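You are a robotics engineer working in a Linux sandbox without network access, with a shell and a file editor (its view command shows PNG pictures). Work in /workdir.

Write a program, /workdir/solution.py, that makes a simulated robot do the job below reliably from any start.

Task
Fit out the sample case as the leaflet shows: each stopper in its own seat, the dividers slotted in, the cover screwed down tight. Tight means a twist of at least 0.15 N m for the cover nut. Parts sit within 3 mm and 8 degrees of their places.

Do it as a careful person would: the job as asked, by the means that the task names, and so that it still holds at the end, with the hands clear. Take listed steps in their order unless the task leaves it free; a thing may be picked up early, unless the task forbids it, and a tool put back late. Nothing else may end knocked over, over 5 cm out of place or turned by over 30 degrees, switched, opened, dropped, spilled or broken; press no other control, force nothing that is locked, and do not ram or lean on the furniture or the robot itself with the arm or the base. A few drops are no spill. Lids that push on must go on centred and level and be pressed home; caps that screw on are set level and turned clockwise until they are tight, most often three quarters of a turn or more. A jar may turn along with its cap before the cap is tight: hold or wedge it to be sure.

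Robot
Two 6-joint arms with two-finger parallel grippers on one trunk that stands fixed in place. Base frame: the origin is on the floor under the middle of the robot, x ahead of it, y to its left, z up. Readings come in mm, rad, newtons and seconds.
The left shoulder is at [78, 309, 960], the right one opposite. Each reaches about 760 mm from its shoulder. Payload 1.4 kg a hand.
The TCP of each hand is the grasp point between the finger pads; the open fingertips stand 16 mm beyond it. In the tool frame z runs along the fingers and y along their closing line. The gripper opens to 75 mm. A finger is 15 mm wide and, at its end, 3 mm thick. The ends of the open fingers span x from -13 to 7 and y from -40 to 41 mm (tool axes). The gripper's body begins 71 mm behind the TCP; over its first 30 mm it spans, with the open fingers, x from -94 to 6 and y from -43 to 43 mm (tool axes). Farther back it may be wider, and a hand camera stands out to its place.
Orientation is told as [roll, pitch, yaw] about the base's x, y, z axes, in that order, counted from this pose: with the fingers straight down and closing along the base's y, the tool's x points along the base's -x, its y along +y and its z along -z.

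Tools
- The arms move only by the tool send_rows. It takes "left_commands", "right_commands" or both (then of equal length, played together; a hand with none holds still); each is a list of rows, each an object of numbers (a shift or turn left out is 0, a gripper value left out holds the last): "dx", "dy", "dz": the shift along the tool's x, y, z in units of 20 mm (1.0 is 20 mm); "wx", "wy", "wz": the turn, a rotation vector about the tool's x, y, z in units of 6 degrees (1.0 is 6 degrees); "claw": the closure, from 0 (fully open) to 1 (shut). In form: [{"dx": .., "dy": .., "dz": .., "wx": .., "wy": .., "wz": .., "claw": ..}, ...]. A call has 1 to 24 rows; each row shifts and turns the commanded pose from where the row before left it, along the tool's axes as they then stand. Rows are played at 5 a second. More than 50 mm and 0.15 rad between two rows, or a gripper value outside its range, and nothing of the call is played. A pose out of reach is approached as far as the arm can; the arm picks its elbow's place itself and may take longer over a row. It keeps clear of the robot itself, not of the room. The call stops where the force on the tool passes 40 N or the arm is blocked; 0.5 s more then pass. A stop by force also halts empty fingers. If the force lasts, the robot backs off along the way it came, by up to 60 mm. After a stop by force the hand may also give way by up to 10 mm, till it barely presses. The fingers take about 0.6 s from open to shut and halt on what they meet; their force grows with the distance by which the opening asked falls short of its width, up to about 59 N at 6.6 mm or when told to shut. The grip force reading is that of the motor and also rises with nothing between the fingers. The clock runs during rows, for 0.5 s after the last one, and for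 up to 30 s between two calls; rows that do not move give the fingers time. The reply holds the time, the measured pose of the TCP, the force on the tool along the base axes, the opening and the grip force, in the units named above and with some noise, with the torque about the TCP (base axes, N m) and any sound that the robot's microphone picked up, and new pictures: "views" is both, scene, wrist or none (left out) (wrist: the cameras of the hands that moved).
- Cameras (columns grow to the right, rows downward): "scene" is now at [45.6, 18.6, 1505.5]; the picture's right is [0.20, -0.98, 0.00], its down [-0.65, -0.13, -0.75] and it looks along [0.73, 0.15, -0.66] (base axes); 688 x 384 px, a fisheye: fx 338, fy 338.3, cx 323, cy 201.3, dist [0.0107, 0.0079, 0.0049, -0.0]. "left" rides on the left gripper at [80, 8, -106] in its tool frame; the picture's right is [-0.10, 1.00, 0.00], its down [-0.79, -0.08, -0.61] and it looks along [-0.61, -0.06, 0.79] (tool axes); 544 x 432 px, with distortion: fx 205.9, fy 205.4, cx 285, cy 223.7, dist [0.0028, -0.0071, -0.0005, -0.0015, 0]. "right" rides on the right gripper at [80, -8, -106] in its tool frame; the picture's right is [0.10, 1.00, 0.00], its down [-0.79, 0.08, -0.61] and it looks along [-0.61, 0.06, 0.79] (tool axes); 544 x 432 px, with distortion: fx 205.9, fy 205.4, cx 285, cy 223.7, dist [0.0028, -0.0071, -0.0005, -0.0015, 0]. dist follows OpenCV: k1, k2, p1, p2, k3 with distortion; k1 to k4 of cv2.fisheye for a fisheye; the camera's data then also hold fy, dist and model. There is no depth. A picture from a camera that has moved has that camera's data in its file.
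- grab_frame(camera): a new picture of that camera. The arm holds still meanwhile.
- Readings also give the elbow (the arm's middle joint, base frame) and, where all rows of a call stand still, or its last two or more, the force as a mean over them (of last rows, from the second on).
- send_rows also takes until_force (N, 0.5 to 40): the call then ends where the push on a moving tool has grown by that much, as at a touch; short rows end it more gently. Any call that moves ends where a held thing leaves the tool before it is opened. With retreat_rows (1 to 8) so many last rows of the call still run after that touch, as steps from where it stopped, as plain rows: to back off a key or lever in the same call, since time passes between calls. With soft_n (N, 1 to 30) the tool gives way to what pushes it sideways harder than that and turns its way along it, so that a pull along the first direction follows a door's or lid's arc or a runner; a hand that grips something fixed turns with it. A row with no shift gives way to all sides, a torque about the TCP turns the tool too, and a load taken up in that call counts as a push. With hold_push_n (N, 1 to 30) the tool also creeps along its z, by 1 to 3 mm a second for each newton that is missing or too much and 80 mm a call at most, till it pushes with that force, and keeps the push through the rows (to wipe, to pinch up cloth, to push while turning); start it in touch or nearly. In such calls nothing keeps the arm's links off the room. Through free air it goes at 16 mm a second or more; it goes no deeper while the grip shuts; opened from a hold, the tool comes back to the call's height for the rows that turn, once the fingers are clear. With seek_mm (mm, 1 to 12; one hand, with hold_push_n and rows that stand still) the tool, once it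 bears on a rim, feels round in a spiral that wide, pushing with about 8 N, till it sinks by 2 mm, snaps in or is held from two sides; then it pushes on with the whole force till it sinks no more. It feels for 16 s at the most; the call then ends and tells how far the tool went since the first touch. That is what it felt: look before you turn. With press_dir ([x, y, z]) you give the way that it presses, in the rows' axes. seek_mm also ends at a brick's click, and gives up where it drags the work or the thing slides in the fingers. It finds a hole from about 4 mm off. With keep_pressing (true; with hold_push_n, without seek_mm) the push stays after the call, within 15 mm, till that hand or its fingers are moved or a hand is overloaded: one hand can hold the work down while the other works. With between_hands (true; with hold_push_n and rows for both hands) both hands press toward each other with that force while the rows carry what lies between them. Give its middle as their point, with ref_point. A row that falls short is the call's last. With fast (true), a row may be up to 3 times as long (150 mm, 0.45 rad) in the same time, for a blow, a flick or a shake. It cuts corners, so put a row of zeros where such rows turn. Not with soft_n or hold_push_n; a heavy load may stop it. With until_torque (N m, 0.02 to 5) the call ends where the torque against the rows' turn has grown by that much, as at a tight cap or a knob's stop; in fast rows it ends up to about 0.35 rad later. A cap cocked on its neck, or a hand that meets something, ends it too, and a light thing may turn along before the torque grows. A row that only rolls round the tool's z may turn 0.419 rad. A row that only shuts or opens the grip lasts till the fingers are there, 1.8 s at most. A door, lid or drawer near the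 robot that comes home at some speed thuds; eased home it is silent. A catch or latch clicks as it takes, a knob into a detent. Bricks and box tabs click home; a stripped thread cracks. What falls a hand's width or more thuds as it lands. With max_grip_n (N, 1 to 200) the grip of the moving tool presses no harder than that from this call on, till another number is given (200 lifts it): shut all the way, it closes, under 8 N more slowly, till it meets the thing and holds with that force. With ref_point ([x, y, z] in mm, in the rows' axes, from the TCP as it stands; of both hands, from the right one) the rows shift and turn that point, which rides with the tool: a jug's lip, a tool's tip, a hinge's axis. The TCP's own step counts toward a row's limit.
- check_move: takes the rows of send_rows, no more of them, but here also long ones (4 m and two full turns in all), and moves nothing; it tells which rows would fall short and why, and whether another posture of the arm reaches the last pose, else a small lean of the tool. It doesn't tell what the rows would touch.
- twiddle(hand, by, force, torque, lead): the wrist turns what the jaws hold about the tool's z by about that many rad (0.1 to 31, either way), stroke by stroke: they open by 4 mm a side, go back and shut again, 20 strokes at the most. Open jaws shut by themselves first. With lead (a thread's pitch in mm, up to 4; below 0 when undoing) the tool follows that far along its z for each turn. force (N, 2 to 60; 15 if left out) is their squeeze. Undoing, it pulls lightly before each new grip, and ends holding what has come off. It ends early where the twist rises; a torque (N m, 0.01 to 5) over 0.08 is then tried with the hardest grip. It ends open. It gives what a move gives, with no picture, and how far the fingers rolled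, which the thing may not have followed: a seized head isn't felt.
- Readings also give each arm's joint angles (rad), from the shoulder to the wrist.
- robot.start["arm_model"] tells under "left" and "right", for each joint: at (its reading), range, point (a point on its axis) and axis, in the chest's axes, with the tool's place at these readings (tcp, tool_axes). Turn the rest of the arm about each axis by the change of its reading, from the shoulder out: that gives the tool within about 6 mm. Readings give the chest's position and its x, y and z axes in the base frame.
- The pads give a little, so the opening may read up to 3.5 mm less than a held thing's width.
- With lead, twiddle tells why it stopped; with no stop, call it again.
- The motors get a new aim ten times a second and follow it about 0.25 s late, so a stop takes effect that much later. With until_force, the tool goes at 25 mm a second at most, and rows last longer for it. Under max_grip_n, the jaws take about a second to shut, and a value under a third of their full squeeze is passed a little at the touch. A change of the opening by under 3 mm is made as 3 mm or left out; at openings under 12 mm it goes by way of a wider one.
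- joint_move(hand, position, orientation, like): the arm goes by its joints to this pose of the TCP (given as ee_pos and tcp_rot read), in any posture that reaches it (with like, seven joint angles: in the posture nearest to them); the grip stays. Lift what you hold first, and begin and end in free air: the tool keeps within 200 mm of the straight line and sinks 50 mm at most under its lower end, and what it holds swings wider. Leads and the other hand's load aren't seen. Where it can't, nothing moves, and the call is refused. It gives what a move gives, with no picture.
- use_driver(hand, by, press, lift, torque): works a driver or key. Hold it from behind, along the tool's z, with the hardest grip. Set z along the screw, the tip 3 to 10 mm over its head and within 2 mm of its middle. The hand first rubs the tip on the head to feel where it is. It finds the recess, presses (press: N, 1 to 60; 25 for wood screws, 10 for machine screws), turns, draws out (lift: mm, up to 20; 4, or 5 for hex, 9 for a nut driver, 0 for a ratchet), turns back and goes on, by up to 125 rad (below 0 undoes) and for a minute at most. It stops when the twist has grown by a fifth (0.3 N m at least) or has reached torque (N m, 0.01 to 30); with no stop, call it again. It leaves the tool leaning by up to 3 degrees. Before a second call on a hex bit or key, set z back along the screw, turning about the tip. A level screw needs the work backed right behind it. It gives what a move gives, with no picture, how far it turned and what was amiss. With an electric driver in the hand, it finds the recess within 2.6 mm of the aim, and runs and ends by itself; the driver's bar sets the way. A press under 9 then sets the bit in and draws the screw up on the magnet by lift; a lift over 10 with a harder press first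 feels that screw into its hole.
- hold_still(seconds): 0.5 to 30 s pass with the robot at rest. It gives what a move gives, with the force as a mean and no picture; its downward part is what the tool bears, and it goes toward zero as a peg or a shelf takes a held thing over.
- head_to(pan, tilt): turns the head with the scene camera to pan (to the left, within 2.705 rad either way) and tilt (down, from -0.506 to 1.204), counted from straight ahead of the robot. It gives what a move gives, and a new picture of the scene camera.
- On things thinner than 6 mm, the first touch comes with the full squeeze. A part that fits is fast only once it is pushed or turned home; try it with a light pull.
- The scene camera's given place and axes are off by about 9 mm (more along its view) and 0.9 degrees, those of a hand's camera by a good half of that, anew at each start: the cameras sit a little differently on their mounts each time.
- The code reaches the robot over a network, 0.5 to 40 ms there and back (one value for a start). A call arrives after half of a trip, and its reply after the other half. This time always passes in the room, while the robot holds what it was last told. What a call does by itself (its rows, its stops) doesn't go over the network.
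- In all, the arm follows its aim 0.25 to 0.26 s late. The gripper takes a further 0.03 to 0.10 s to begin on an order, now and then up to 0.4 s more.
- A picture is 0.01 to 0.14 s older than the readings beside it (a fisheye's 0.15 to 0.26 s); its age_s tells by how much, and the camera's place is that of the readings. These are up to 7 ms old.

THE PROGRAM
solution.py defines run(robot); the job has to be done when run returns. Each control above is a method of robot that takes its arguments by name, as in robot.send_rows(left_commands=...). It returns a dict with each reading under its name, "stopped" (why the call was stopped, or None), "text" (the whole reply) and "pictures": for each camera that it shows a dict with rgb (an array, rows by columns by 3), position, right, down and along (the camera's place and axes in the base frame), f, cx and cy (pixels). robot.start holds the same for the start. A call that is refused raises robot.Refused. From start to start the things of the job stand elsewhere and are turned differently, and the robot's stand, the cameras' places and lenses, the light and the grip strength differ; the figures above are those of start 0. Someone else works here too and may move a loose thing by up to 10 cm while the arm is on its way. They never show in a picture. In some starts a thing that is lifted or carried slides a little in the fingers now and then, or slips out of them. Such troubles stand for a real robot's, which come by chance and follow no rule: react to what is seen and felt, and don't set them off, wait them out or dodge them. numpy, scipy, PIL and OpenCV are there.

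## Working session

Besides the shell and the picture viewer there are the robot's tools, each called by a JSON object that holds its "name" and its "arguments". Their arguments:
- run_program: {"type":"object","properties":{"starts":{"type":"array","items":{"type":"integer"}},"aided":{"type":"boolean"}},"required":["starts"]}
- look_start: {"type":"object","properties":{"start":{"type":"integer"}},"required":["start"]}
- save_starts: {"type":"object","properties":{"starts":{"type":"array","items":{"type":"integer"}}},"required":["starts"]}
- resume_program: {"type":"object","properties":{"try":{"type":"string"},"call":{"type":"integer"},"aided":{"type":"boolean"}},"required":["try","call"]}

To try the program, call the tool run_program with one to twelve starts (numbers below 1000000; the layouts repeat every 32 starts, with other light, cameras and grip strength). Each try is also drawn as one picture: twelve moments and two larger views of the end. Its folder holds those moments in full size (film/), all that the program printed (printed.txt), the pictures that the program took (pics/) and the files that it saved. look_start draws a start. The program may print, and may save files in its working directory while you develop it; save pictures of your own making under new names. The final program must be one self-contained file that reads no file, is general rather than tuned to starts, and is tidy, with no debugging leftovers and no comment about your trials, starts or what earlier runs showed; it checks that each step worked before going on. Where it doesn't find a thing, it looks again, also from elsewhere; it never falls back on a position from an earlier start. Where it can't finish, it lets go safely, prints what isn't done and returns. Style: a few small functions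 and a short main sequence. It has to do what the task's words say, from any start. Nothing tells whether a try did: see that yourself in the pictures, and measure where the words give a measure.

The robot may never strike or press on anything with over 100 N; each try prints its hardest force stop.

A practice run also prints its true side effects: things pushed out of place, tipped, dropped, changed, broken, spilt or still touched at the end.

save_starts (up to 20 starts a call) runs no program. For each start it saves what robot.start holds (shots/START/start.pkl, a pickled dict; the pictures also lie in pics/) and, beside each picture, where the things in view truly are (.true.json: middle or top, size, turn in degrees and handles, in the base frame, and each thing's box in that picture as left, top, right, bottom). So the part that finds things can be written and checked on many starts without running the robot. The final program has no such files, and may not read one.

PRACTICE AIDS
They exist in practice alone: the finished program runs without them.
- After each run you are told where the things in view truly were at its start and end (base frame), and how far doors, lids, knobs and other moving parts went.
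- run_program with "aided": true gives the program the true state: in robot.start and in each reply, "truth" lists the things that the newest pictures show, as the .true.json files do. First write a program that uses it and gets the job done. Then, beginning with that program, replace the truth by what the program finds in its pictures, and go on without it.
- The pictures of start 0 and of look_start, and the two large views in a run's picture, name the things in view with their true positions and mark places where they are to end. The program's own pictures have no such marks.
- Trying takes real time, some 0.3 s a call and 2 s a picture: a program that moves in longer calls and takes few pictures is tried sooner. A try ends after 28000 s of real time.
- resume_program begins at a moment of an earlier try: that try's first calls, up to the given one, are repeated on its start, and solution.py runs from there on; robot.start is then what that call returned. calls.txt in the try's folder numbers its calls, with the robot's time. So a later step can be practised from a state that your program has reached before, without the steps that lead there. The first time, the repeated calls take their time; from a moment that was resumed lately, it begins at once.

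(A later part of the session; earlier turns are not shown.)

```bash
cd /workdir && wc -l src/*.py dev/hooks.py && cat dev/build.sh && cat dev/hooks.py && cat src/10_arm.py src/20_vision.py
```

```text
  118 src/10_arm.py
  315 src/20_vision.py
  133 src/30_models.py
  189 src/40_motion.py
  233 src/50_bench.py
  665 src/60_steps.py
   74 dev/hooks.py
 1727 total
#!/bin/bash
# usage: dev/build.sh [dev files appended after the source]
cd /workdir; cat src/*.py "$@" > solution.py; python -c "import ast;ast.parse(open('solution.py').read())" && wc -l solution.py


# ---- dev only
import pickle, time, os
np.set_printoptions(suppress=True, precision=2, linewidth=200)
_LOG = open("log.txt", "w"); _N = [0]; SAVE = [True]
def log(*a):
    print(*[("%.2f" % x if isinstance(x, (float, np.floating)) else x) for x in a], file=_LOG, flush=True)
def show(view, things, wanted, match):
    _N[0] += 1
    log("  [%03d] fit" % _N[0], ",".join(t.name[:10] for t in wanted[:1]), "%.2f" % match, "n=%d" % sum(t.seen for t in wanted))
    if SAVE[0]:
        k = 2
        im = cv2.resize((255 * (view.rgb[:, :, ::-1] / 255) ** 0.8).astype(np.uint8), None, fx=k, fy=k, interpolation=cv2.INTER_CUBIC)
        try:
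            for u in view.pixels(view.outlines(things, wanted, 4.0)[0]):
                cv2.circle(im, tuple(np.int32((u + .5) * k * 16 - 8)), 14, (255, 255, 0), -1, cv2.LINE_AA, 4)
        except Exception as e: pass
        cv2.imwrite("f%03d.jpg" % _N[0], im if view.data["model"] == "fisheye" else im[::-1, ::-1], [1, 88])
def snap(b, arm, wanted): show(arm.view(), b.things + [arm.hand], wanted, 0)
def truth(robot, name, camera="scene"):
    t = robot.grab_frame(camera=camera).get("truth") or []
    return [(np.round(x["centre"], 1), x["yaw"]) for x in t if name in x["name"]]
def extra(r): return [l for l in r['text'].split('\n') if not l.startswith(('left_', 'right_', 'chest', 'head', 't:'))]
class Counted:
    def __init__(self, robot, n=0): self.r, self.n, self.start = robot, n, robot.start
    def __getattr__(self, k):
        def f(**a):
            self.n += 1
            return getattr(self.r, k)(**a)
        return f
def save(b, name):
    for a in b.arms: a.reply = {k: v for k, v in a.reply.items() if k != 'pictures'}
    class P(pickle.Pickler):
        def persistent_id(s, o):
            if o is b.robot: return 'robot'
            if isinstance(o, type) and globals().get(o.__name__) is o and o.__name__ in ('Body', 'Thing', 'Arm', 'Bench', 'View'): return o.__name__
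    b.calls = b.robot.n
    with open(name + '.ck', 'wb') as f: P(f).dump(b)
    log('SAVED', name, 'call', b.calls, 't', max(a.reply['t'] for a in b.arms))
def load(robot, path):
    robot = Counted(robot)
    class U(pickle.Unpickler):
        def persistent_load(s, k): return robot if k == 'robot' else globals()[k]
    b = U(open('/workdir/runs/' + path + '.ck', 'rb')).load(); robot.n = b.calls
    return b
def run(robot):
    import traceback
    try: main(robot)
    except Exception: log('CRASH', traceback.format_exc()[-500:]); print('CRASH')
def renew(b):
    """new models into an old checkpoint"""
    b.case.bodies = make_case(make_stoppers()).bodies
    if not hasattr(b, 'studs'):
        b.studs = [make_stud().on(b.case, flat(x, y, WALL)) for x, y in STUDS]; b.things += b.studs
    for t, n in zip([b.table, b.tray] + b.stoppers + b.nuts + b.short_dividers + [b.long_divider], [make_table(), make_tray()] + make_stoppers() + [make_nut()] * 4 + [make_short_divider()] * 4 + [make_long_divider()]):
        t.bodies = n.bodies
        t.__dict__.update({k: v for k, v in n.__dict__.items() if k not in ("base", "local")})
    for t in b.things + [a.hand for a in b.arms]: t.play = IN_CLIPS if t.base in (b.long_rack, b.short_rack) else None
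    b.long_rack.clips = make_rack("", (18, 70), 60, (0,)).clips; b.short_rack.clips = make_rack("", (72, 55), 45, RACK_PLACES).clips
    b.cover.bodies = make_cover('haze' if b.cover.base is b.case else 'glass').bodies
    return b
DUMP = [40]
def dump(b, view, arm, loose, wanted, sway):
    if not SAVE[0] or DUMP[0] <= 0: return
    DUMP[0] -= 1
    T = b.in_view(arm); ix = lambda t: -1 if t is None else T.index(t) if t in T else -2
    pickle.dump(dict(pic=view.data, cam=view.pose, things=[(t.name, ix(t.base), t.local, t.pose) for t in T], w=arm and arm.opening,
                     loose={ix(t): s for t, s in loose.items()}, wanted=[ix(t) for t in wanted], sway=sway), open('d%03d.pkl' % _N[0], 'wb'))
def spy(b, thing):
    t = b.robot.grab_frame(camera="scene").get("truth") or []
    t = [x for x in t if x["name"] == thing.name]
    if t:
        x = min(t, key=lambda x: norm(np.array(x["centre"]) - thing.place)); log(" true", np.array(x["centre"]), x["yaw"])
from contextlib import suppress
from functools import cache
from itertools import accumulate, product, takewhile

import cv2
import numpy as np
from scipy.ndimage import gaussian_filter1d, map_coordinates
from scipy.optimize import least_squares
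from scipy.spatial import ConvexHull
from scipy.spatial.transform import Rotation

TABLE = 740.0
DOWN = np.diag([-1.0, 1.0, -1.0])
UP = np.array([0.0, 0, 1])


class Trouble(Exception):
    """A step that could not be done."""


class Slipped(Trouble):
    """A held thing isn't seen where it should be in the fingers."""


def frame(p=(0, 0, 0), R=np.eye(3)):
    T = np.eye(4)
    T[:3, :3], T[:3, 3] = R, p
    return T


def turn(v):
    return cv2.Rodrigues(np.asarray(v, float))[0]


def angle(R):
    return Rotation.from_matrix(R[:3, :3]).as_rotvec()


def flat(x, y, z, yaw=0.0):
    return frame((x, y, z), turn((0, 0, np.radians(yaw))))


def heading(v):
    return np.degrees(np.arctan2(v[1], v[0]))


def put(T, points):
    return np.asarray(points, float) @ T[:3, :3].T + T[:3, 3]


def moved(T, shift):
    return frame(T[:3, 3] + shift, T[:3, :3])


def tool(p, azimuth, lean, roll=0.0):
    """The hand at p, its fingers leaning from straight down toward the azimuth."""
    R = turn((0, 0, np.radians(azimuth))) @ turn((0, -np.radians(lean), 0)) @ DOWN
    return frame(p, R @ turn((0, 0, -np.radians(roll))))


def tips_at(p, azimuth, lean):
    """The hand with the lower edge of its fingertips level with p, and their middle over it."""
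    return tool(p + 5.5 * np.sin(np.radians(lean)) * UP, azimuth, lean) @ frame((0, 0, -16))


def between(A, B, s):
    return frame(A[:3, 3] + s * (B[:3, 3] - A[:3, 3]), A[:3, :3] @ turn(s * angle(A[:3, :3].T @ B[:3, :3])))


inv = np.linalg.inv
norm = np.linalg.norm


# ---------------------------------------------------------------- the arms' geometry

UPPER, FORE, CROOK, WRIST, TOOL = 264.0, np.hypot(60, 245), np.arctan2(60, 245), 74.0, np.array([44, 0, 166.2])
LOW, HIGH = np.array([-2.5, -1.5, 0.45, -1.5, 0.07, -2.02]), np.array([2.5, 2.0, 3.0, 1.5, 3.07, 2.02])


class Linkage:
    """The geometry of one arm. The left one is the right one's mirror image."""

    def __init__(self, side):
        self.side, self.sign = side, 1 if side == "right" else -1
        self.base = np.array([60, -300 * self.sign, 960.0])

    def links(self, q):
        s = self.sign
        steps = [(self.base, (0, 0, s * q[0])), ((20, 0, 0), (0, q[1], 0)), ((0, 0, UPPER), (0, q[2], 0)),
                 ((-60, 0, 245), (0, q[3], 0)), ((0, 0, WRIST), (s * (q[4] - np.pi / 2), 0, 0)),
                 ((0, 0, 0), (0, 0, s * q[5])), (TOOL, (0, 0, 0))]
        return list(accumulate((frame(p, turn(v)) for p, v in steps), np.matmul))

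    def fk(self, q):
        return self.links(q)[-1]

    def jacobian(self, q, point=None):
        *links, tcp = self.links(q)
        axes = [T[:3, k] * s for T, k, s in zip(links, (2, 1, 1, 1, 0, 2), (self.sign, 1, 1, 1, self.sign, self.sign))]
        arms = (tcp[:3, 3] if point is None else point) - np.array(links)[:, :3, 3]
        return np.vstack([np.cross(axes, arms).T, np.transpose(axes)])

    def ik(self, T):
        """Joint angles for a pose; too far a pose gives an elbow angle below its limit."""
        x, y, z = T[:3, 3] - T[:3, :3] @ TOOL - self.base
        swing = np.arctan2(y, x)
        R = turn((0, 0, -swing)) @ T[:3, :3]
        pitch, wag, roll = np.arctan2(R[0, 2], R[2, 2]) % (2 * np.pi), -np.arcsin(R[1, 2]), np.arctan2(R[1, 0], R[1, 1])
        r, z = np.hypot(x, y) - 20 - WRIST * np.sin(pitch), z - WRIST * np.cos(pitch)
        bend = np.arccos(np.clip((r * r + z * z - UPPER ** 2 - FORE ** 2) / (2 * UPPER * FORE), -1, 1))
        lift = np.arctan2(r, z) - np.arctan2(FORE * np.sin(bend), UPPER + FORE * np.cos(bend))
        elbow = bend + CROOK
        return np.array([self.sign * swing, lift, elbow, pitch - lift - elbow, self.sign * wag + np.pi / 2, self.sign * roll])

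    @staticmethod
    def slack(q):
        """How far the joints stay from their limits, in rad."""
        return min((q - LOW).min(), (HIGH - q).min())


# ---------------------------------------------------------------- seeing
# Things are unions of convex bodies. Their outlines are fitted to the colour edges of a picture.

COLOURS = dict(table=(196, 180, 142), wood=(105, 58, 38), felt=(28, 56, 38), slot=(55, 30, 20), brass=(170, 120, 35),
               board=(56, 55, 60), cork=(190, 135, 85), pale=(200, 160, 110), brown=(135, 80, 45),
               black=(26, 24, 24), ply=(195, 148, 88), steel=(105, 98, 92), hand=(62, 60, 60),
               glass=(180, 175, 150), haze=(118, 116, 108), other=(90, 80, 70))
NAMES = list(COLOURS)


def tone(rgb):
    """Brightness and two hues, in which shading counts for little."""
    return np.log(np.asarray(rgb, np.float32) + 10) @ np.float32([[0.12, 0.8, 0.3], [0.12, -0.8, 0.3], [0.12, 0, -0.6]])


TONES = tone([COLOURS[name] for name in NAMES])


class Body:
    def __init__(self, points, colour, trust=1.0):
        hull = ConvexHull(points)
        self.corners, self.colour, self.trust = hull.points[hull.vertices], NAMES.index(colour), trust
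        self.middle = (self.corners.min(0) + self.corners.max(0)) / 2
        self.radius = norm(self.corners - self.middle, axis=1).max()
        self.planes = np.unique(hull.equations.round(6), axis=0)
        pairs = [(i, j, np.delete(hull.simplices[i], k)) for i, row in enumerate(hull.neighbors)
                 for k, j in enumerate(row) if i < j and hull.equations[i, :3] @ hull.equations[j, :3] < 0.99999]
        self.faces = hull.equations[[(i, j) for i, j, _ in pairs]]
        self.edges = hull.points[[ends for _, _, ends in pairs]]

    def outline(self, eye):
        facing = self.faces[..., :3] @ eye + self.faces[..., 3] > 0
        return self.edges[facing[:, 0] != facing[:, 1]]

    def hit(self, eye, rays):
        """How far each ray goes before it meets the body."""
        far = np.full(len(rays), np.inf)
        to = self.middle - eye
        near = np.flatnonzero(to @ to - (rays @ to) ** 2 < self.radius ** 2)
        slope = rays[near] @ self.planes[:, :3].T + 1e-12
        cross = -(self.planes[:, :3] @ eye + self.planes[:, 3]) / slope
        enter, leave = np.where(slope < 0, cross, 0).max(1), np.where(slope > 0, cross, np.inf).min(1)
        far[near] = np.where(enter < leave, enter, np.inf)
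        return far


class Thing:
    """A rigid thing. It may ride on another one, its base: a stopper on the tray, a nut in the hand."""

    def __init__(self, name, bodies, **traits):
        self.name, self.bodies, self.base, self.local = name, bodies, None, np.eye(4)
        self.seen, self.match, self.round, self.play, self.home = 0.0, 0.0, False, None, None
        self.__dict__.update(traits)

    pose = property(lambda self: self.base.pose @ self.local if self.base else self.local)
    place = property(lambda self: self.pose[:3, 3])
    yaw = property(lambda self: heading(self.pose[:3, 0]))
    corners = property(lambda self: np.vstack([body.corners for body in self.bodies]))

    def at(self, pose):
        self.local = inv(self.base.pose) @ pose if self.base else pose
        return self

    def on(self, base, local=None, play=None):
        """Lets the thing ride on a base; play is the spread of its pose there, if it sits loosely."""
        pose = self.pose if local is None else base.pose @ local
        self.base, self.play = base, play
        return self.at(pose)

    def rides(self, other):
        return self is other or bool(self.base) and self.base.rides(other)

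    def doubt(self, mm):
        """The spread of a shift by that much over its base, and of a turn that moves its outline as far."""
        return on_table(mm, 0 if self.round else min(np.degrees(mm / norm(self.corners[:, :2], axis=1).max()), 4))

    def gap(self, points):
        """About how near the points come to the thing; below 0 if one is inside."""
        local, corners = put(inv(self.pose), points), self.corners
        local = local[np.all((local > corners.min(0) - 30) & (local < corners.max(0) + 30), 1)]
        return min((local @ b.planes[:, :3].T + b.planes[:, 3]).max(1).min(initial=30) for b in self.bodies)


class View:
    """A picture, and the pose of its camera."""

    def __init__(self, picture, pose=None):
        self.data, self.rgb = picture, picture["rgb"].astype(np.float32)
        axes = np.transpose([picture[k] for k in ("right", "down", "along")])
        self.pose = frame(picture["position"], turn(angle(axes))) if pose is None else pose
        self.tones = cv2.GaussianBlur(tone(self.rgb), (0, 0), 0.7)
        if picture["model"] == "fisheye":       # the head's camera is the paler one
            self.tones *= np.float32([1.2, 1.65, 1.65])

    def pixels(self, points):
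        c, (k1, k2, k3, k4, *_) = put(inv(self.pose), points), self.data["dist"]
        x, y = np.moveaxis(c[..., :2] / np.maximum(c[..., 2:], 1.0), -1, 0)
        r2 = np.clip(x * x + y * y, 1e-12, 5)
        if self.data["model"] == "fisheye":
            t = np.arctan(np.sqrt(r2))
            k = t * (1 + k1 * t ** 2 + k2 * t ** 4 + k3 * t ** 6 + k4 * t ** 8) / np.sqrt(r2)
            x, y = x * k, y * k
        else:
            k = 1 + k1 * r2 + k2 * r2 ** 2
            x, y = x * k + 2 * k3 * x * y + k4 * (r2 + 2 * x * x), y * k + k3 * (r2 + 2 * y * y) + 2 * k4 * x * y
        return np.stack([self.data["f"] * x + self.data["cx"], self.data["fy"] * y + self.data["cy"]], -1)

    def sample(self, image, uv):
        uv = uv.astype(np.float32)
        return cv2.remap(image, uv[..., 0], uv[..., 1], cv2.INTER_CUBIC, borderMode=cv2.BORDER_REPLICATE)

    def cast(self, things, points):
        """For the ray to each point: the number of the first body met, and its distance."""
        rays = points - self.pose[:3, 3]
        rays /= norm(rays, axis=1)[:, None]
        far = np.array([body.hit(put(inv(t.pose), self.pose[:3, 3]), rays @ t.pose[:3, :3])
                        for t in things for body in t.bodies])
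        return np.where(np.isfinite(far.min(0)), far.argmin(0), -1), far.min(0)

    def colours(self, things, points):
        """What is expected in the direction of each point."""
        palette = np.array([body.colour for t in things for body in t.bodies] + [NAMES.index("other")])
        return palette[self.cast(things, points.reshape(-1, 3))[0]].reshape(points.shape[:-1])

    def shows(self, points):
        uv, size = self.pixels(points), np.array(self.rgb.shape[1::-1])
        return np.all((uv > 4) & (uv < size - 5), -1) & (put(inv(self.pose), points)[..., 2] > 20)

    def outlines(self, things, wanted, gap=3.0):
        """Points on the visible outlines of the wanted things, with what is expected at either side."""
        eye, f, found = self.pose[:3, 3], self.data["f"], []
        bodies = [(t, body) for t in things for body in t.bodies]
        for number, (thing, body) in enumerate(bodies):
            if thing in wanted and body.trust:
                ends = put(thing.pose, body.outline(put(inv(thing.pose), eye)))
                rays = (ends - eye) / norm(ends - eye, axis=2)[..., None]
                length = np.r_[0, np.cumsum(norm(rays[:, 1] - rays[:, 0], axis=1))] * f
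                at = np.arange(gap / 2, length[-1], gap)
                edge = np.searchsorted(length, at) - 1
                share = ((at - length[edge]) / np.diff(length)[edge])[:, None]
                points = ends[edge, 0] * (1 - share) + ends[edge, 1] * share
                out = np.cross(points - eye, ends[edge, 1] - ends[edge, 0])
                out *= (np.sign(out @ (eye - put(thing.pose, body.middle))) / norm(out, axis=1))[:, None]
                found.append(np.c_[points, out, np.full(len(at), number)])
        found = np.vstack(found)
        found = found[self.shows(found[:, :3])]
        points, out, number = found[:, :3], found[:, 3:6], found[:, 6].astype(int)
        far = norm(points - eye, axis=1)
        nudge = out * (far / f)[:, None]
        first, depth = self.cast(things, np.vstack([points + k * nudge for k in (-0.2, -1.2, 0.4, 1.8)]))
        first, depth = first.reshape(4, -1), depth.reshape(4, -1)
        colours = np.array([body.colour for _, body in bodies] + [NAMES.index("other")])[first]
        good = (first[0] == number) & (colours[1] == colours[0]) & (colours[2] == colours[3]) \
            & (colours[2] != colours[0]) & (depth[2:].min(0) > far - 0.04 * far)
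        owners = np.array([wanted.index(t) if t in wanted else -1 for t, _ in bodies])
        trust = np.array([body.trust for _, body in bodies])
        return points[good], out[good], owners[number[good]], trust[number[good]], colours[0, good], colours[2, good]

    def edges(self, points, out, inside, outside, reach):
        """How like the expected edge the picture is, at each whole pixel across the outline."""
        uv = self.pixels(points)
        along = self.pixels(points + np.cross(out, points - self.pose[:3, 3]) * 0.002) - uv
        normal = along[:, ::-1] * [1, -1] / norm(along, axis=1)[:, None]
        normal *= np.sign(((self.pixels(points + 0.3 * out) - uv) * normal).sum(1))[:, None]
        line = uv[:, None] + normal[:, None] * np.arange(-reach - 1, reach + 2)[:, None]
        tones = self.sample(self.tones, line)
        change, wanted = tones[:, 2:] - tones[:, :-2], TONES[outside] - TONES[inside]
        size = norm(wanted, axis=1)[:, None]
        rise = np.maximum(np.einsum("nlc,nc->nl", change, wanted / size), 0)
        rise *= rise / (norm(change, axis=2) + 1e-3)
        peak = rise / (np.maximum(rise, np.maximum(np.roll(rise, 1, 1), np.roll(rise, -1, 1))) + 1e-6)
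        return uv, normal, np.tanh((rise / (0.3 * size + 0.02)) ** 2) * peak ** 3

    def sharpen(self, uv, normal, offset):
        """The edge near each offset, to a fraction of a pixel."""
        steps = np.arange(-2.5, 2.6, 0.5)
        rgb = self.sample(self.rgb, uv[:, None] + normal[:, None] * (offset[:, None] + steps)[..., None])
        slope = np.einsum("nlc,nc->nl", rgb[:, 2:] - rgb[:, :-2], rgb[:, -2] - rgb[:, 1])
        weight = np.maximum(slope - 0.5 * slope.max(1)[:, None], 0) + 1e-6
        return offset + weight @ steps[1:-1] / weight.sum(1)


def twist(v):
    return frame(v[:3], turn(v[3:]))


def spread(mm, degrees):
    return np.r_[np.broadcast_to(mm, 3), np.radians(np.broadcast_to(degrees, 3))]


def on_table(mm, degrees):
    return spread((mm, mm, 0), (0, 0, degrees))


def fit(view, things, loose, wanted=None, hand=None, sway=np.zeros(6)):
    """Moves the loose things ({thing: spread}), and sways the camera along with its hand,
    until the outlines of the wanted things lie on the picture's edges. Tells what share of them does."""
    wanted = list(wanted or loose)
    scale = np.concatenate([sway] + list(loose.values()))
    free, pivot = np.flatnonzero(scale), frame((hand or view).pose[:3, 3])
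    camera, grip, starts = view.pose, hand and hand.pose, [thing.local for thing in loose]

    def apply(x):
        v = np.zeros(len(scale))
        v[free] = x * scale[free]
        shift = pivot @ twist(v[:6]) @ inv(pivot)
        view.pose = shift @ camera
        if hand:
            hand.at(shift @ grip)
        for thing, start, own in zip(loose, starts, v[6:].reshape(-1, 6)):
            thing.local = start @ twist(own)

    def slopes(points, out, owner, uv, normal):
        pull = out * (((view.pixels(points + 0.1 * out) - uv) * normal).sum(1) / 0.1)[:, None]
        movers = [(pivot, -1.0 * np.array([not t.rides(hand) for t in wanted]))]
        movers += [(thing.pose, np.array([t.rides(thing) for t in wanted])) for thing in loose]
        parts = [np.c_[pull @ T[:3, :3], np.cross(points - T[:3, 3], pull) @ T[:3, :3]] * follows[owner, None]
                 for T, follows in movers]
        return (np.hstack(parts) * scale)[:, free]

    x, rng = np.zeros(len(free)), np.random.default_rng(0)
    for stage in range(4):
        points, out, owner, trust, inside, outside = view.outlines(things, wanted, 3.0 if stage else 4.0)
        if len(points) < 6:
            apply(0 * x)
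            for thing in wanted:
                thing.seen = thing.match = 0.0
            return 0.0
        uv, normal, _ = view.edges(points, out, inside, outside, 0)
        J = slopes(points, out, owner, uv, normal)
        doubt = max(np.percentile(norm(J, axis=1), 80) / (1, 3.5, 99, 99)[stage], 1.0)
        reach = int(min(2.5 * doubt + 3, 60))
        score = view.edges(points, out, inside, outside, reach)[2]
        if stage < 2:
            x = x + search(score * trust[:, None], J, x, doubt, 1 / (1, 3.5)[stage], rng)
        else:
            close = score * np.exp(-(np.arange(-reach, reach + 1) / 2.5) ** 2)
            offset, weight = view.sharpen(uv, normal, close.argmax(1) - reach), close.max(1) * trust
            step = np.zeros(len(x))
            for width in (2.0, 1.2, 0.8, 0.6, 0.6):
                w = weight / (1 + ((offset - J @ step) / width) ** 2) ** 2
                info = (J.T * w) @ J + np.eye(len(x))
                step = np.linalg.solve(info, (J.T * w) @ offset - x)
            x = x + step
        apply(x)
    hits = (close.max(1) > 0.25) & (np.abs(offset - J @ step) < 1.2)
    for k, thing in enumerate(wanted):
        thing.seen = trust[owner == k].sum()
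        thing.match = (trust * hits)[owner == k].sum() / (thing.seen + 3)
    telling = np.abs(J) / np.abs(J).max(0).clip(1e-9) * trust[:, None]
    weakest = ((hits @ telling + 0.5) / (telling.sum(0) + 1)).min()
    log("      m %.2f w %.2f" % (hits @ trust / (trust.sum() + 3), weakest))  # DEV
    return (hits @ trust / (trust.sum() + 3) + weakest) / 2


def search(score, J, x, doubt, width, rng):
    """The step that puts most outline points on edges: tries many, then narrows down around the best."""
    reach, rows = score.shape[1] // 2, np.arange(len(score))
    best = np.zeros((1, len(x)))
    for blur in np.geomspace(max(doubt / 3, 0.8), 0.8, 6):
        soft = np.tanh(gaussian_filter1d(score, blur, axis=1, mode="constant") * blur * 2)
        soft[:, [0, -1]] = 0
        if len(best) == 1:
            tries = rng.normal(size=(1500, len(x))) * 1.2 * width
        else:
            shape = np.linalg.cholesky(inv(J.T @ J / len(J) / blur ** 2 * len(x) / 2 + np.eye(len(x)) * 4 / width ** 2))
            tries = np.repeat(best, 50, 0) + rng.normal(size=(50 * len(best), len(x))) @ shape.T
        tries = np.vstack([best, tries])
        at = np.clip(np.rint(tries @ J.T).astype(int) + reach, 0, 2 * reach)
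        worth = soft[rows, at].sum(1) - (0.5 + 0.002 * len(rows)) * ((x + tries) ** 2).sum(1)
        best = tries[np.argsort(-worth)[:12]]
    return best[0]


def grid(centre, half, step, z):
    xs, ys = (c + np.arange(-(h // step), h // step + 1) * step for c, h in zip(centre, np.broadcast_to(half, 2)))
    return np.stack(np.broadcast_arrays(xs[:, None], ys[None], z), -1)


def likeness(view, things, points):
    """How like each known colour the picture is at the points, the light being judged by the table."""
    table = grid((600, 0), (200, 560), 12, TABLE)
    table = table[view.shows(table) & (view.colours(things, table) == NAMES.index("table"))]
    tint = np.median(view.sample(view.tones, view.pixels(table[None]))[0], 0) - TONES[0] if len(table) else 0
    off = (view.sample(view.tones, view.pixels(points)) - tint)[..., None, :] - TONES
    return np.float32(1 / (1 + ((off / (0.13, 0.13, 0.13)) ** 2).sum(-1)))


def spot(view, things, thing, centre, half, yaws, z=TABLE, count=1):
    """The poses in an area at which a thing, and what rides on it, best explains the picture's colours."""
    parts, others = [t for t in things if t.rides(thing)], [t for t in things if not t.rides(thing)]
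    size = max(norm(put(inv(thing.pose) @ t.pose, t.corners), axis=1).max() for t in parts) + 30
    step, before = min(size / 22, 5.0), thing.local
    patch, area = grid(centre, size, step, z), grid(centre, np.add(half, size), step, z)
    like, behind = likeness(view, others, area), view.colours(others, area)
    open_ = np.float32(view.shows(area) & (behind != NAMES.index("hand")))
    explained = np.take_along_axis(like, behind[..., None], -1)[..., 0]
    mean = lambda image, mask: cv2.matchTemplate(image * open_, np.float32(mask / mask.sum()), cv2.TM_CCORR)
    scores = []
    for yaw in yaws:
        thing.at(flat(*centre[:2], z, yaw))
        labels = view.colours(parts, patch)
        inside = ~np.isin(labels, (NAMES.index("other"), NAMES.index("glass")))
        rim = cv2.dilate(np.uint8(inside), np.ones((7, 7))) > cv2.dilate(np.uint8(inside), np.ones((3, 3)))
        gain = sum(mean(like[..., k] - explained, labels == k) * np.mean(labels[inside] == k) for k in set(labels[inside]))
        scores.append(gain + 0.5 * mean(explained - 0.6, rim))
    thing.local, scores, found = before, np.array(scores), []
    places = area[len(patch) // 2:, len(patch) // 2:][:scores.shape[1], :scores.shape[2]]
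    for _ in range(count):
        k, i, j = np.unravel_index(scores.argmax(), scores.shape)
        found.append((scores[k, i, j], flat(*places[i, j], yaws[k])))
        scores[:, norm(places - places[i, j], axis=2) < 24] = -1
    return found
```

```bash
cd /workdir && cat src/30_models.py src/40_motion.py
```

```text
# ---------------------------------------------------------------- what the things are like (mm)
# A thing's origin is the middle of its foot. The case's x is its short axis; a divider's x is its normal.

FLOOR, WALL, STUD_TOP, BOARD, SHEET = 8.4, 46.4, 60.3, 8.0, 3.0
RING, BOX = 4.0, 10.0       # the heights of the seats' rims
PITCH, TIGHT = 0.8, 0.15    # the studs' thread, and the twist that a nut must have (N m)
STUDS = [(x, y) for y in (158, -158) for x in (55, -55)]
SLOTS = (90, 30, -30, -90)
RACK_PLACES = (-54, -18, 18, 54)


def block(xs, ys, zs, colour, bevel=0.2, trust=1.0):
    corners = np.array([(x, y, z) for x in xs for y in ys for z in zs], float)
    inward = -np.sign(corners - corners.mean(0)) * bevel
    return Body(np.vstack([corners + inward * keep for keep in 1 - np.eye(3)]), colour, trust)


def drum(foot, top, zs, colour, pose=np.eye(4), trust=1.0, bevel=0.9, sides=24):
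    """A cylinder or cone about z, from its diameters."""
    profile = [(foot / 2 - bevel, zs[0]), (foot / 2, zs[0] + bevel), (top / 2, zs[1] - bevel), (top / 2 - bevel, zs[1])]
    around = np.arange(sides) * 2 * np.pi / sides
    return Body(put(pose, [(r * np.cos(a), r * np.sin(a), z) for r, z in profile for a in around]), colour, trust)


def make_table():
    return Thing("table", [block((340, 1000), (-600, 600), (TABLE - 30, TABLE), "table", trust=0)])


def make_tray():
    return Thing("tray", [block((-69.5, 69.5), (-124.3, 124.3), (0, BOARD), "board", 0.7)])


def make_case(stoppers):
    bodies = [block((-78, 78), (-166, 166), (0, FLOOR - 0.1), "wood", 1.1),
              block((-68, 68), (-148, 148), (2, FLOOR), "felt", 0.01, 0)]
    for s in (-1, 1):
        bodies += [block((s * 72, s * 78), (-166, 166), (FLOOR - 2, WALL), "wood", 0.6),
                   block((-78, 78), (s * 152, s * 166), (FLOOR - 2, WALL), "wood", 0.6),
                   block((s * 68, s * 73), (-152, 152), (FLOOR - 0.3, WALL), "wood"),
                   block((-72, 72), (s * 148, s * 153), (FLOOR - 0.3, WALL), "wood"),
                   block((-2.4, 2.4), (s * 147.9, s * 149), (FLOOR, WALL - 3), "slot", 0.01, 0.5)]
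        bodies += [block((s * 67.9, s * 69), (y - 2.4, y + 2.4), (FLOOR, WALL - 3), "slot", 0.01, 0.5) for y in SLOTS]
    for stopper in stoppers:
        (x, y, _), rim = stopper.corners.max(0) + 3.5, (FLOOR - 1, FLOOR + (RING if stopper.round else BOX))
        body = drum(2 * x, 2 * x, rim, "felt", bevel=0.1) if stopper.round else block((-x, x), (-y, y), rim, "felt")
        bodies.append(Body(body.corners + stopper.seat[:3, 3] - FLOOR * UP, "felt", 0))
    return Thing("case", bodies)


def make_stud():
    return Thing("stud", [drum(4.8, 4.8, (-1, STUD_TOP - WALL), "brass", sides=12)], round=True)


def lying_cork(name, length, width, colour, home, seat):
    axis = frame((0, 0, width / 2), turn((0, np.pi / 2, 0)))
    return Thing(name, [drum(width, width, (-length / 2, length / 2), colour, axis)], width=width, hold=width / 2 - 4,
                 home=flat(-36, home, BOARD), seat=flat(-35, seat, FLOOR))


def upright_stopper(name, foot, top, height, home, seat, head=0, colour="cork"):
    bodies = [drum(foot, foot, (0, head), colour), drum(top, top, (head - 1, height), "pale")] if head else \
        [drum(foot, top, (0, height), colour)]
    return Thing(name, bodies, width=top if head else (foot + top) / 2, hold=max(head + 3.5, height - 18), round=True,
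                 home=flat(36, home, BOARD), seat=flat(35, seat, FLOOR))


def make_stoppers():
    """In the leaflet's order: the lying corks, then the upright stoppers."""
    return [lying_cork("long wine cork", 53.8, 25, "pale", -51, 120),
            lying_cork("natural wine cork", 44.8, 24, "cork", 102, 60),
            lying_cork("fat sparkling cork", 47.8, 30, "cork", -102, 0),
            lying_cork("dark granule cork", 43.6, 23, "brown", 51, -60),
            lying_cork("short wine cork", 32.8, 22, "cork", 0, -120),
            upright_stopper("plastic-top stopper", 28.5, 19.5, 31.5, 0, 120, 12.2, "black"),
            upright_stopper("wood-top stopper", 33.6, 19.5, 33.7, -102, 60, 14.4, "wood"),
            upright_stopper("jar bung", 40, 35.7, 25.4, 102, 0),
            upright_stopper("metal-top stopper", 30.5, 19.5, 32.6, 51, -60, 13.4, "brass"),
            upright_stopper("tapered flask cork", 22, 18.3, 33.1, -51, -120)]


def make_rack(name, half, clip, places):
    clips = [block((x + s * 2.5, x + s * 8.3), (y - 8, y + 8), (BOARD - 1, 19.7), "black", 0.7)
             for x in places for s in (-1, 1) for y in (-clip, clip)]
    return Thing(name, [block((-half[0], half[0]), (-half[1], half[1]), (0, BOARD), "steel", 0.7)] + clips,
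                 clips=np.array(list(product(places, (-clip, clip), [0]))))


def make_long_divider():
    ends = [-151.5] + [y + s * 2.4 for y in SLOTS[::-1] for s in (-1, 1)] + [151.5]
    bodies = [block((-2, 2), ys, (0, 37), "ply") for ys in zip(ends[::2], ends[1::2])]
    return Thing("long divider", bodies + [block((-2, 2), (-151.5, 151.5), (0, 18.5), "ply")],
                 width=4, half=151.5, hold=112)


def make_short_divider():
    bodies = [block((-2, 2), (s * 2.4, s * 71.5), (0, 37), "ply") for s in (-1, 1)]
    return Thing("short divider", bodies + [block((-2, 2), (-71.5, 71.5), (18.5, 37), "ply")],
                 width=4, half=71.5, hold=40)


def make_cover(colour="glass"):
    return Thing("cover", [block((-8, 8), (-30, 30), (SHEET, 25.1), "wood", 3),
                           block((-78, 78), (-166.2, 166.2), (0, SHEET), colour)], width=16, seat=flat(0, 0, WALL))


def make_nut():
    return Thing("cover nut", [drum(25.3, 25.3, (2.8, 11), "brass", bevel=0.7), drum(14, 14, (0, 4), "brass", trust=0),
                               drum(6.6, 6.6, (10, 11.02), "slot", trust=0.5, bevel=0.01, sides=12)],
                 width=25.3, round=True)


FINGER = [(16, -5.2, 0, 2.8), (2.5, -18.9, 0.3, 5.2), (-10.2, -28, 0.6, 7.5), (-45, -65, 4, 21.8), (-62, -80, 3, 27)]


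@cache
def hand_bodies(opening):
    """FINGER gives sections along the tool's z: the far edge's x, and the y of the inner and the outer face."""
    bodies = [Body([(x, s * (y + opening / 2), z) for z, far, *ys in FINGER[a:b] for x in (5.5, far) for y in ys], "hand", trust)
              for s in (-1, 1) for a, b, trust in ((0, 3, 1), (2, 4, 1), (3, 5, 0))]
    return bodies + [block((-94, 9), (-62, 62), (-120, -57), "hand", trust=0)]


@cache
def hand_points(opening):
    """Points all over the fingers, the palm and the camera's housing."""
    zs = np.r_[16:-20:-3, -20:-63:-7]
    far, inner, outer = (np.interp(-zs, [-row[0] for row in FINGER], [row[k] for row in FINGER]) for k in (1, 2, 3))
    points = [np.c_[5.5 + (far - 5.5) * share, s * (y + opening / 2), zs]
              for share in (0, 0.33, 0.67, 1) for y in (inner, outer) for s in (-1, 1)]
    palm = [(x, y, z) for x in (-94, -40, 9) for y in (-55, 0, 55) for z in (-62, -100)]
    return np.vstack(points + [palm, np.array(list(np.ndindex(2, 2, 2))) * [34, 54, 34] + [68, -27, -130]])


# ---------------------------------------------------------------- moving an arm with soft, sticky joints

LAG = np.array([4.5, 21, 14, 11, 9, 8]) / 1000      # how far a sliding joint trails its command
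BIAS = np.array([0, -2, -2, -2, 0, 0]) / 1000       # the command that leaves a joint unloaded
STICK = np.array([10, 27, 17, 13, 10, 12]) / 1000   # the short pulse that just makes a joint slip
STIFFNESS = np.array([80, 80, 80, 10, 10, 10]) * 1000.0
CLEAR = TABLE + 115                                 # the height at which a hand passes over everything
HIGH_UP = TABLE + 200                               # the same, should a divider hang down from the fingers


class Arm(Linkage):
    """The hand is truly at drift @ fk(q + offsets) @ tip, and its camera at hand @ eye."""

    def __init__(self, robot, side):
        super().__init__(side)
        self.robot, self.hand = robot, Thing("hand", [])
        self.offsets, self.tip, self.drift = np.zeros(6), np.eye(4), np.eye(4)
        self.stick, self.q, self.backlash = np.array([STICK, STICK]), np.zeros(6), np.zeros(6)
        self.read(robot.start)
        self.eye = inv(self.reading) @ View(robot.start["pictures"][side]).pose
        self.sync()

    pose = property(lambda self: self.hand.pose)

    def true(self, q):
        return self.drift @ self.fk(q + self.backlash + self.offsets) @ self.tip

    def solve(self, T):
        return self.ik(inv(self.drift) @ T @ inv(self.tip)) - self.offsets - self.backlash

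    def room(self, T):
        return self.slack(self.solve(T))

    def facing(self, p, lean, roll=0.0):
        return tool(p, heading(p - self.base), lean, self.sign * roll)

    def over(self, p, lean=0, roll=0.0, ahead=0.0):
        """The hand at p, or that far behind it, leaning outward by at least that much and by as much as it takes to reach."""
        poses = [self.facing(p, more, roll) @ frame((0, 0, -ahead)) for more in range(lean, 58, 2)]
        return next((T for T in poses if self.room(T) > 0.2), poses[-1])

    def lifted(self, T, mm):
        """The pose raised by the shoulder alone, which takes no more reach."""
        return self.true(self.solve(T) - [0, mm / norm(T[:2, 3] - self.base[:2]), 0, 0, 0, 0])

    def read(self, reply):
        R = Rotation.from_euler("xyz", reply[self.side + "_tcp_rot"]).as_matrix() @ DOWN
        self.reading, self.opening = frame(reply[self.side + "_ee_pos"], R), reply[self.side + "_grip_width"]
        before, self.q, self.reply = self.q, self.ik(self.reading), reply
        self.backlash[0] = np.clip(self.backlash[0] + before[0] - self.q[0], -0.0025, 0.0025)
        self.hand.at(self.true(self.q)).bodies = hand_bodies(round(self.opening, 1))

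    def view(self):
        return View(self.robot.grab_frame(camera=self.side)["pictures"][self.side], self.pose @ self.eye)

    def sync(self):
        """Makes the commanded pose known, by commanding the present one outright."""
        self.aim = self.reading
        rpy = Rotation.from_matrix(self.aim[:3, :3] @ DOWN).as_euler("xyz")
        with suppress(self.robot.Refused):
            self.read(self.robot.joint_move(hand=self.side, position=self.aim[:3, 3].tolist(), orientation=rpy.tolist()))

    def send(self, rows, **options):
        for k in range(0, len(rows), 24):
            self.read(self.robot.send_rows(**{self.side + "_commands": rows[k:k + 24]}, **options))
            if self.reply["stopped"]:
                why = self.reply["stopped"]
                self.sync()
                raise Trouble(f"the {self.side} arm was stopped: {why}")

    def play(self, commands, **options):
        """Plays joint commands, one a row."""
        rows = []
        for q in commands:
            start, goal = self.aim, self.fk(np.clip(q, LOW - 0.05, HIGH + 0.03))
            whole = inv(start) @ goal
            n = int(max(norm(whole[:3, 3]) / 48, norm(angle(whole)) / 0.14)) + 1
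            for k in range(n):
                pose = between(start, goal, (k + 1) / n)
                step, self.aim = inv(self.aim) @ pose, pose
                values = np.r_[step[:3, 3] / 20, np.degrees(angle(step)) / 6].tolist()
                rows.append(dict(zip(("dx", "dy", "dz", "wx", "wy", "wz"), values)))
        self.send(rows, **options)

    def jaws(self, opening, force=200):
        self.send([{"claw": float(np.clip(1 - opening / 75, 0, 1))}], max_grip_n=force)

    def follow(self, path, push=0.0, **options):
        """Follows joint angles, commanding ahead by what friction holds back, and pushing down with that force."""
        way = np.clip(np.diff(np.vstack([self.q, path]), axis=0) / 0.004, -1, 1)
        commands = list(path + BIAS + way * LAG - [self.jacobian(q)[2] * push / STIFFNESS for q in path])
        self.play(commands + commands[-1:], **options)

    def line(self, goals, step):
        path, start = [], self.pose
        for goal in goals:
            whole = inv(start) @ goal
            n = int(max(norm(whole[:3, 3]), 300 * norm(angle(whole))) / step) + 1
            path += [self.solve(between(start, goal, (k + 1) / n)) for k in range(n)]
            start = goal

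    def glide(self, *goals, step=15.0, **options):
        path = self.line(goals, step)
        if min(map(self.slack, path)) < -0.03:
            raise Trouble(f"the {self.side} arm can't reach {goals[-1][:3, 3].round()}")
        self.follow(path, **options)

    def raised(self, T, z):
        """The pose lifted to at least that height, and leant outward and drawn in if it takes that."""
        T, outward = moved(T, UP * max(z - T[2, 3], 0)), flat(0, 0, 0, heading(T[:3, 3] - self.base))
        poses = [frame(T[:3, 3] - 100 * lean * outward[:3, 0], turn(-lean * outward[:3, 1]) @ T[:3, :3])
                 for lean in np.arange(0, 0.4, 0.02)]
        return next((P for P in poses if self.room(P) > 0.02), T)

    def travel(self, goal, clear=CLEAR, step=35.0):
        """Goes up, across and down."""
        self.drift = np.eye(4)
        self.sync()
        across = start, end = self.raised(self.pose, clear), self.raised(goal, clear)
        if min(map(self.slack, self.line(across, step))) < 0:
            across = [self.raised(self.true(q), clear) for q in np.linspace(self.solve(start), self.solve(end), 12)]
        self.glide(*across, goal, step=step)

    def rest(self, x=300):
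        goal = self.facing(np.array([x, -480 * self.sign, 950]), 10)
        if norm(goal[:3, 3] - self.pose[:3, 3]) > 40:
            self.travel(goal, HIGH_UP)

    def landing(self, goal, marks, joints):
        """Where the marks (points that ride with the hand) would land if only these joints moved:
        the joint angles, the sideways miss in mm and the tilt in degrees."""
        q = self.q.copy()
        for _ in range(4):
            T = self.true(q)
            J = np.array([self.jacobian(q + self.offsets, p) for p in put(T, marks)])
            miss, tilt = put(goal, marks) - put(T, marks), angle(goal @ inv(T))
            rows = np.vstack([*J[:, :2], *0.2 * J[:, 2:3], 30 * J[:, 2].mean(0), 15 * J[0, 3:]])
            wants = np.r_[miss[:, :2].ravel(), 0.2 * miss[:, 2], 30 * miss[:, 2].mean(), 15 * tilt]
            q[joints] += np.linalg.lstsq(rows[:, joints], wants)[0]
        return q, norm(miss[:, :2], axis=1).max(), np.degrees(norm(tilt))

    def nudge(self, change):
        """Moves joints a little by a short pulse, and learns how much of it their friction takes."""
        start, way, size = self.q, np.sign(change), np.abs(change)
        side = (way > 0).astype(int), range(6)
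        pulse = start + BIAS + way * (self.stick[side] + size + np.minimum(size * [0.6, 0, 0.2, 0.6, 0.6, 0.6], 0.007))
        self.play([pulse, pulse, start + BIAS + change])
        short = way * np.clip(start + change - self.q, -0.006, 0.006)
        self.stick[side] = np.clip(self.stick[side] + 0.5 * short, 0.4 * STICK, 2 * STICK)
        log("    nudge", change * 1000, (self.q - start) * 1000)  # DEV

    def height(self, goal, marks):
        return (put(self.pose, marks) - put(goal, marks))[:, 2].mean()

    def poise(self, goal, marks, within, above=0.0, tilt=1.2):
        """Sets the hand that far above the goal, such that lowering the shoulder alone lands the marks on it."""
        play = 1.2 + 0.25 * above
        levers = np.array([500, 500, 500, 240, 170, 44 + norm(marks, axis=1).max()])
        for _ in range(16):
            _, miss, lean = self.landing(goal, marks, [1])
            log("   poise %.2f %.2f h %.1f" % (miss, lean, self.height(goal, marks)))  # DEV
            if miss < within and lean < 1.5 * tilt and abs(self.height(goal, marks) - above) < play:
                return True
            q, miss, lean = self.landing(goal, marks, [1, 3, 4, 5])
            if miss > 0.6 * within or lean > tilt:
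                q = self.solve(goal)
            change = q - self.q - [0, above / norm(goal[:2, 3] - self.base[:2]), 0, 0, 0, 0]
            self.nudge(change * (np.abs(change) * levers > [0.7, 0.7 * play, 2, 0.4 * within, 0.3 * within, 0.3 * within]))
        return False

    def lower(self, goal, marks, beyond=0.0):
        """Lowers the shoulder alone to that far beyond the goal. Tells how high above the goal the marks stay."""
        q, start = self.landing(moved(goal, -beyond * UP), marks, [1])[0], self.q
        steps = int(abs(q[1] - start[1]) / 0.008) + 1
        way = np.sign(q - start) * (LAG + STICK) / 2
        self.play([start + (q - start) * min(k / steps, 1) + way + BIAS for k in range(1, steps + 2)])
        return self.height(goal, marks)

    def press(self, force, point):
        """Bears down on what lies under the point."""
        load = self.jacobian(self.q + self.offsets, point)[2] * -force / STIFFNESS
        push = self.q + BIAS + [0, LAG[1], 0, 0, 0, 0]
        self.play([push + load * share for share in (0.3, 0.7, 1, 1)])

    def relax(self):
        self.play([self.q + BIAS])
```

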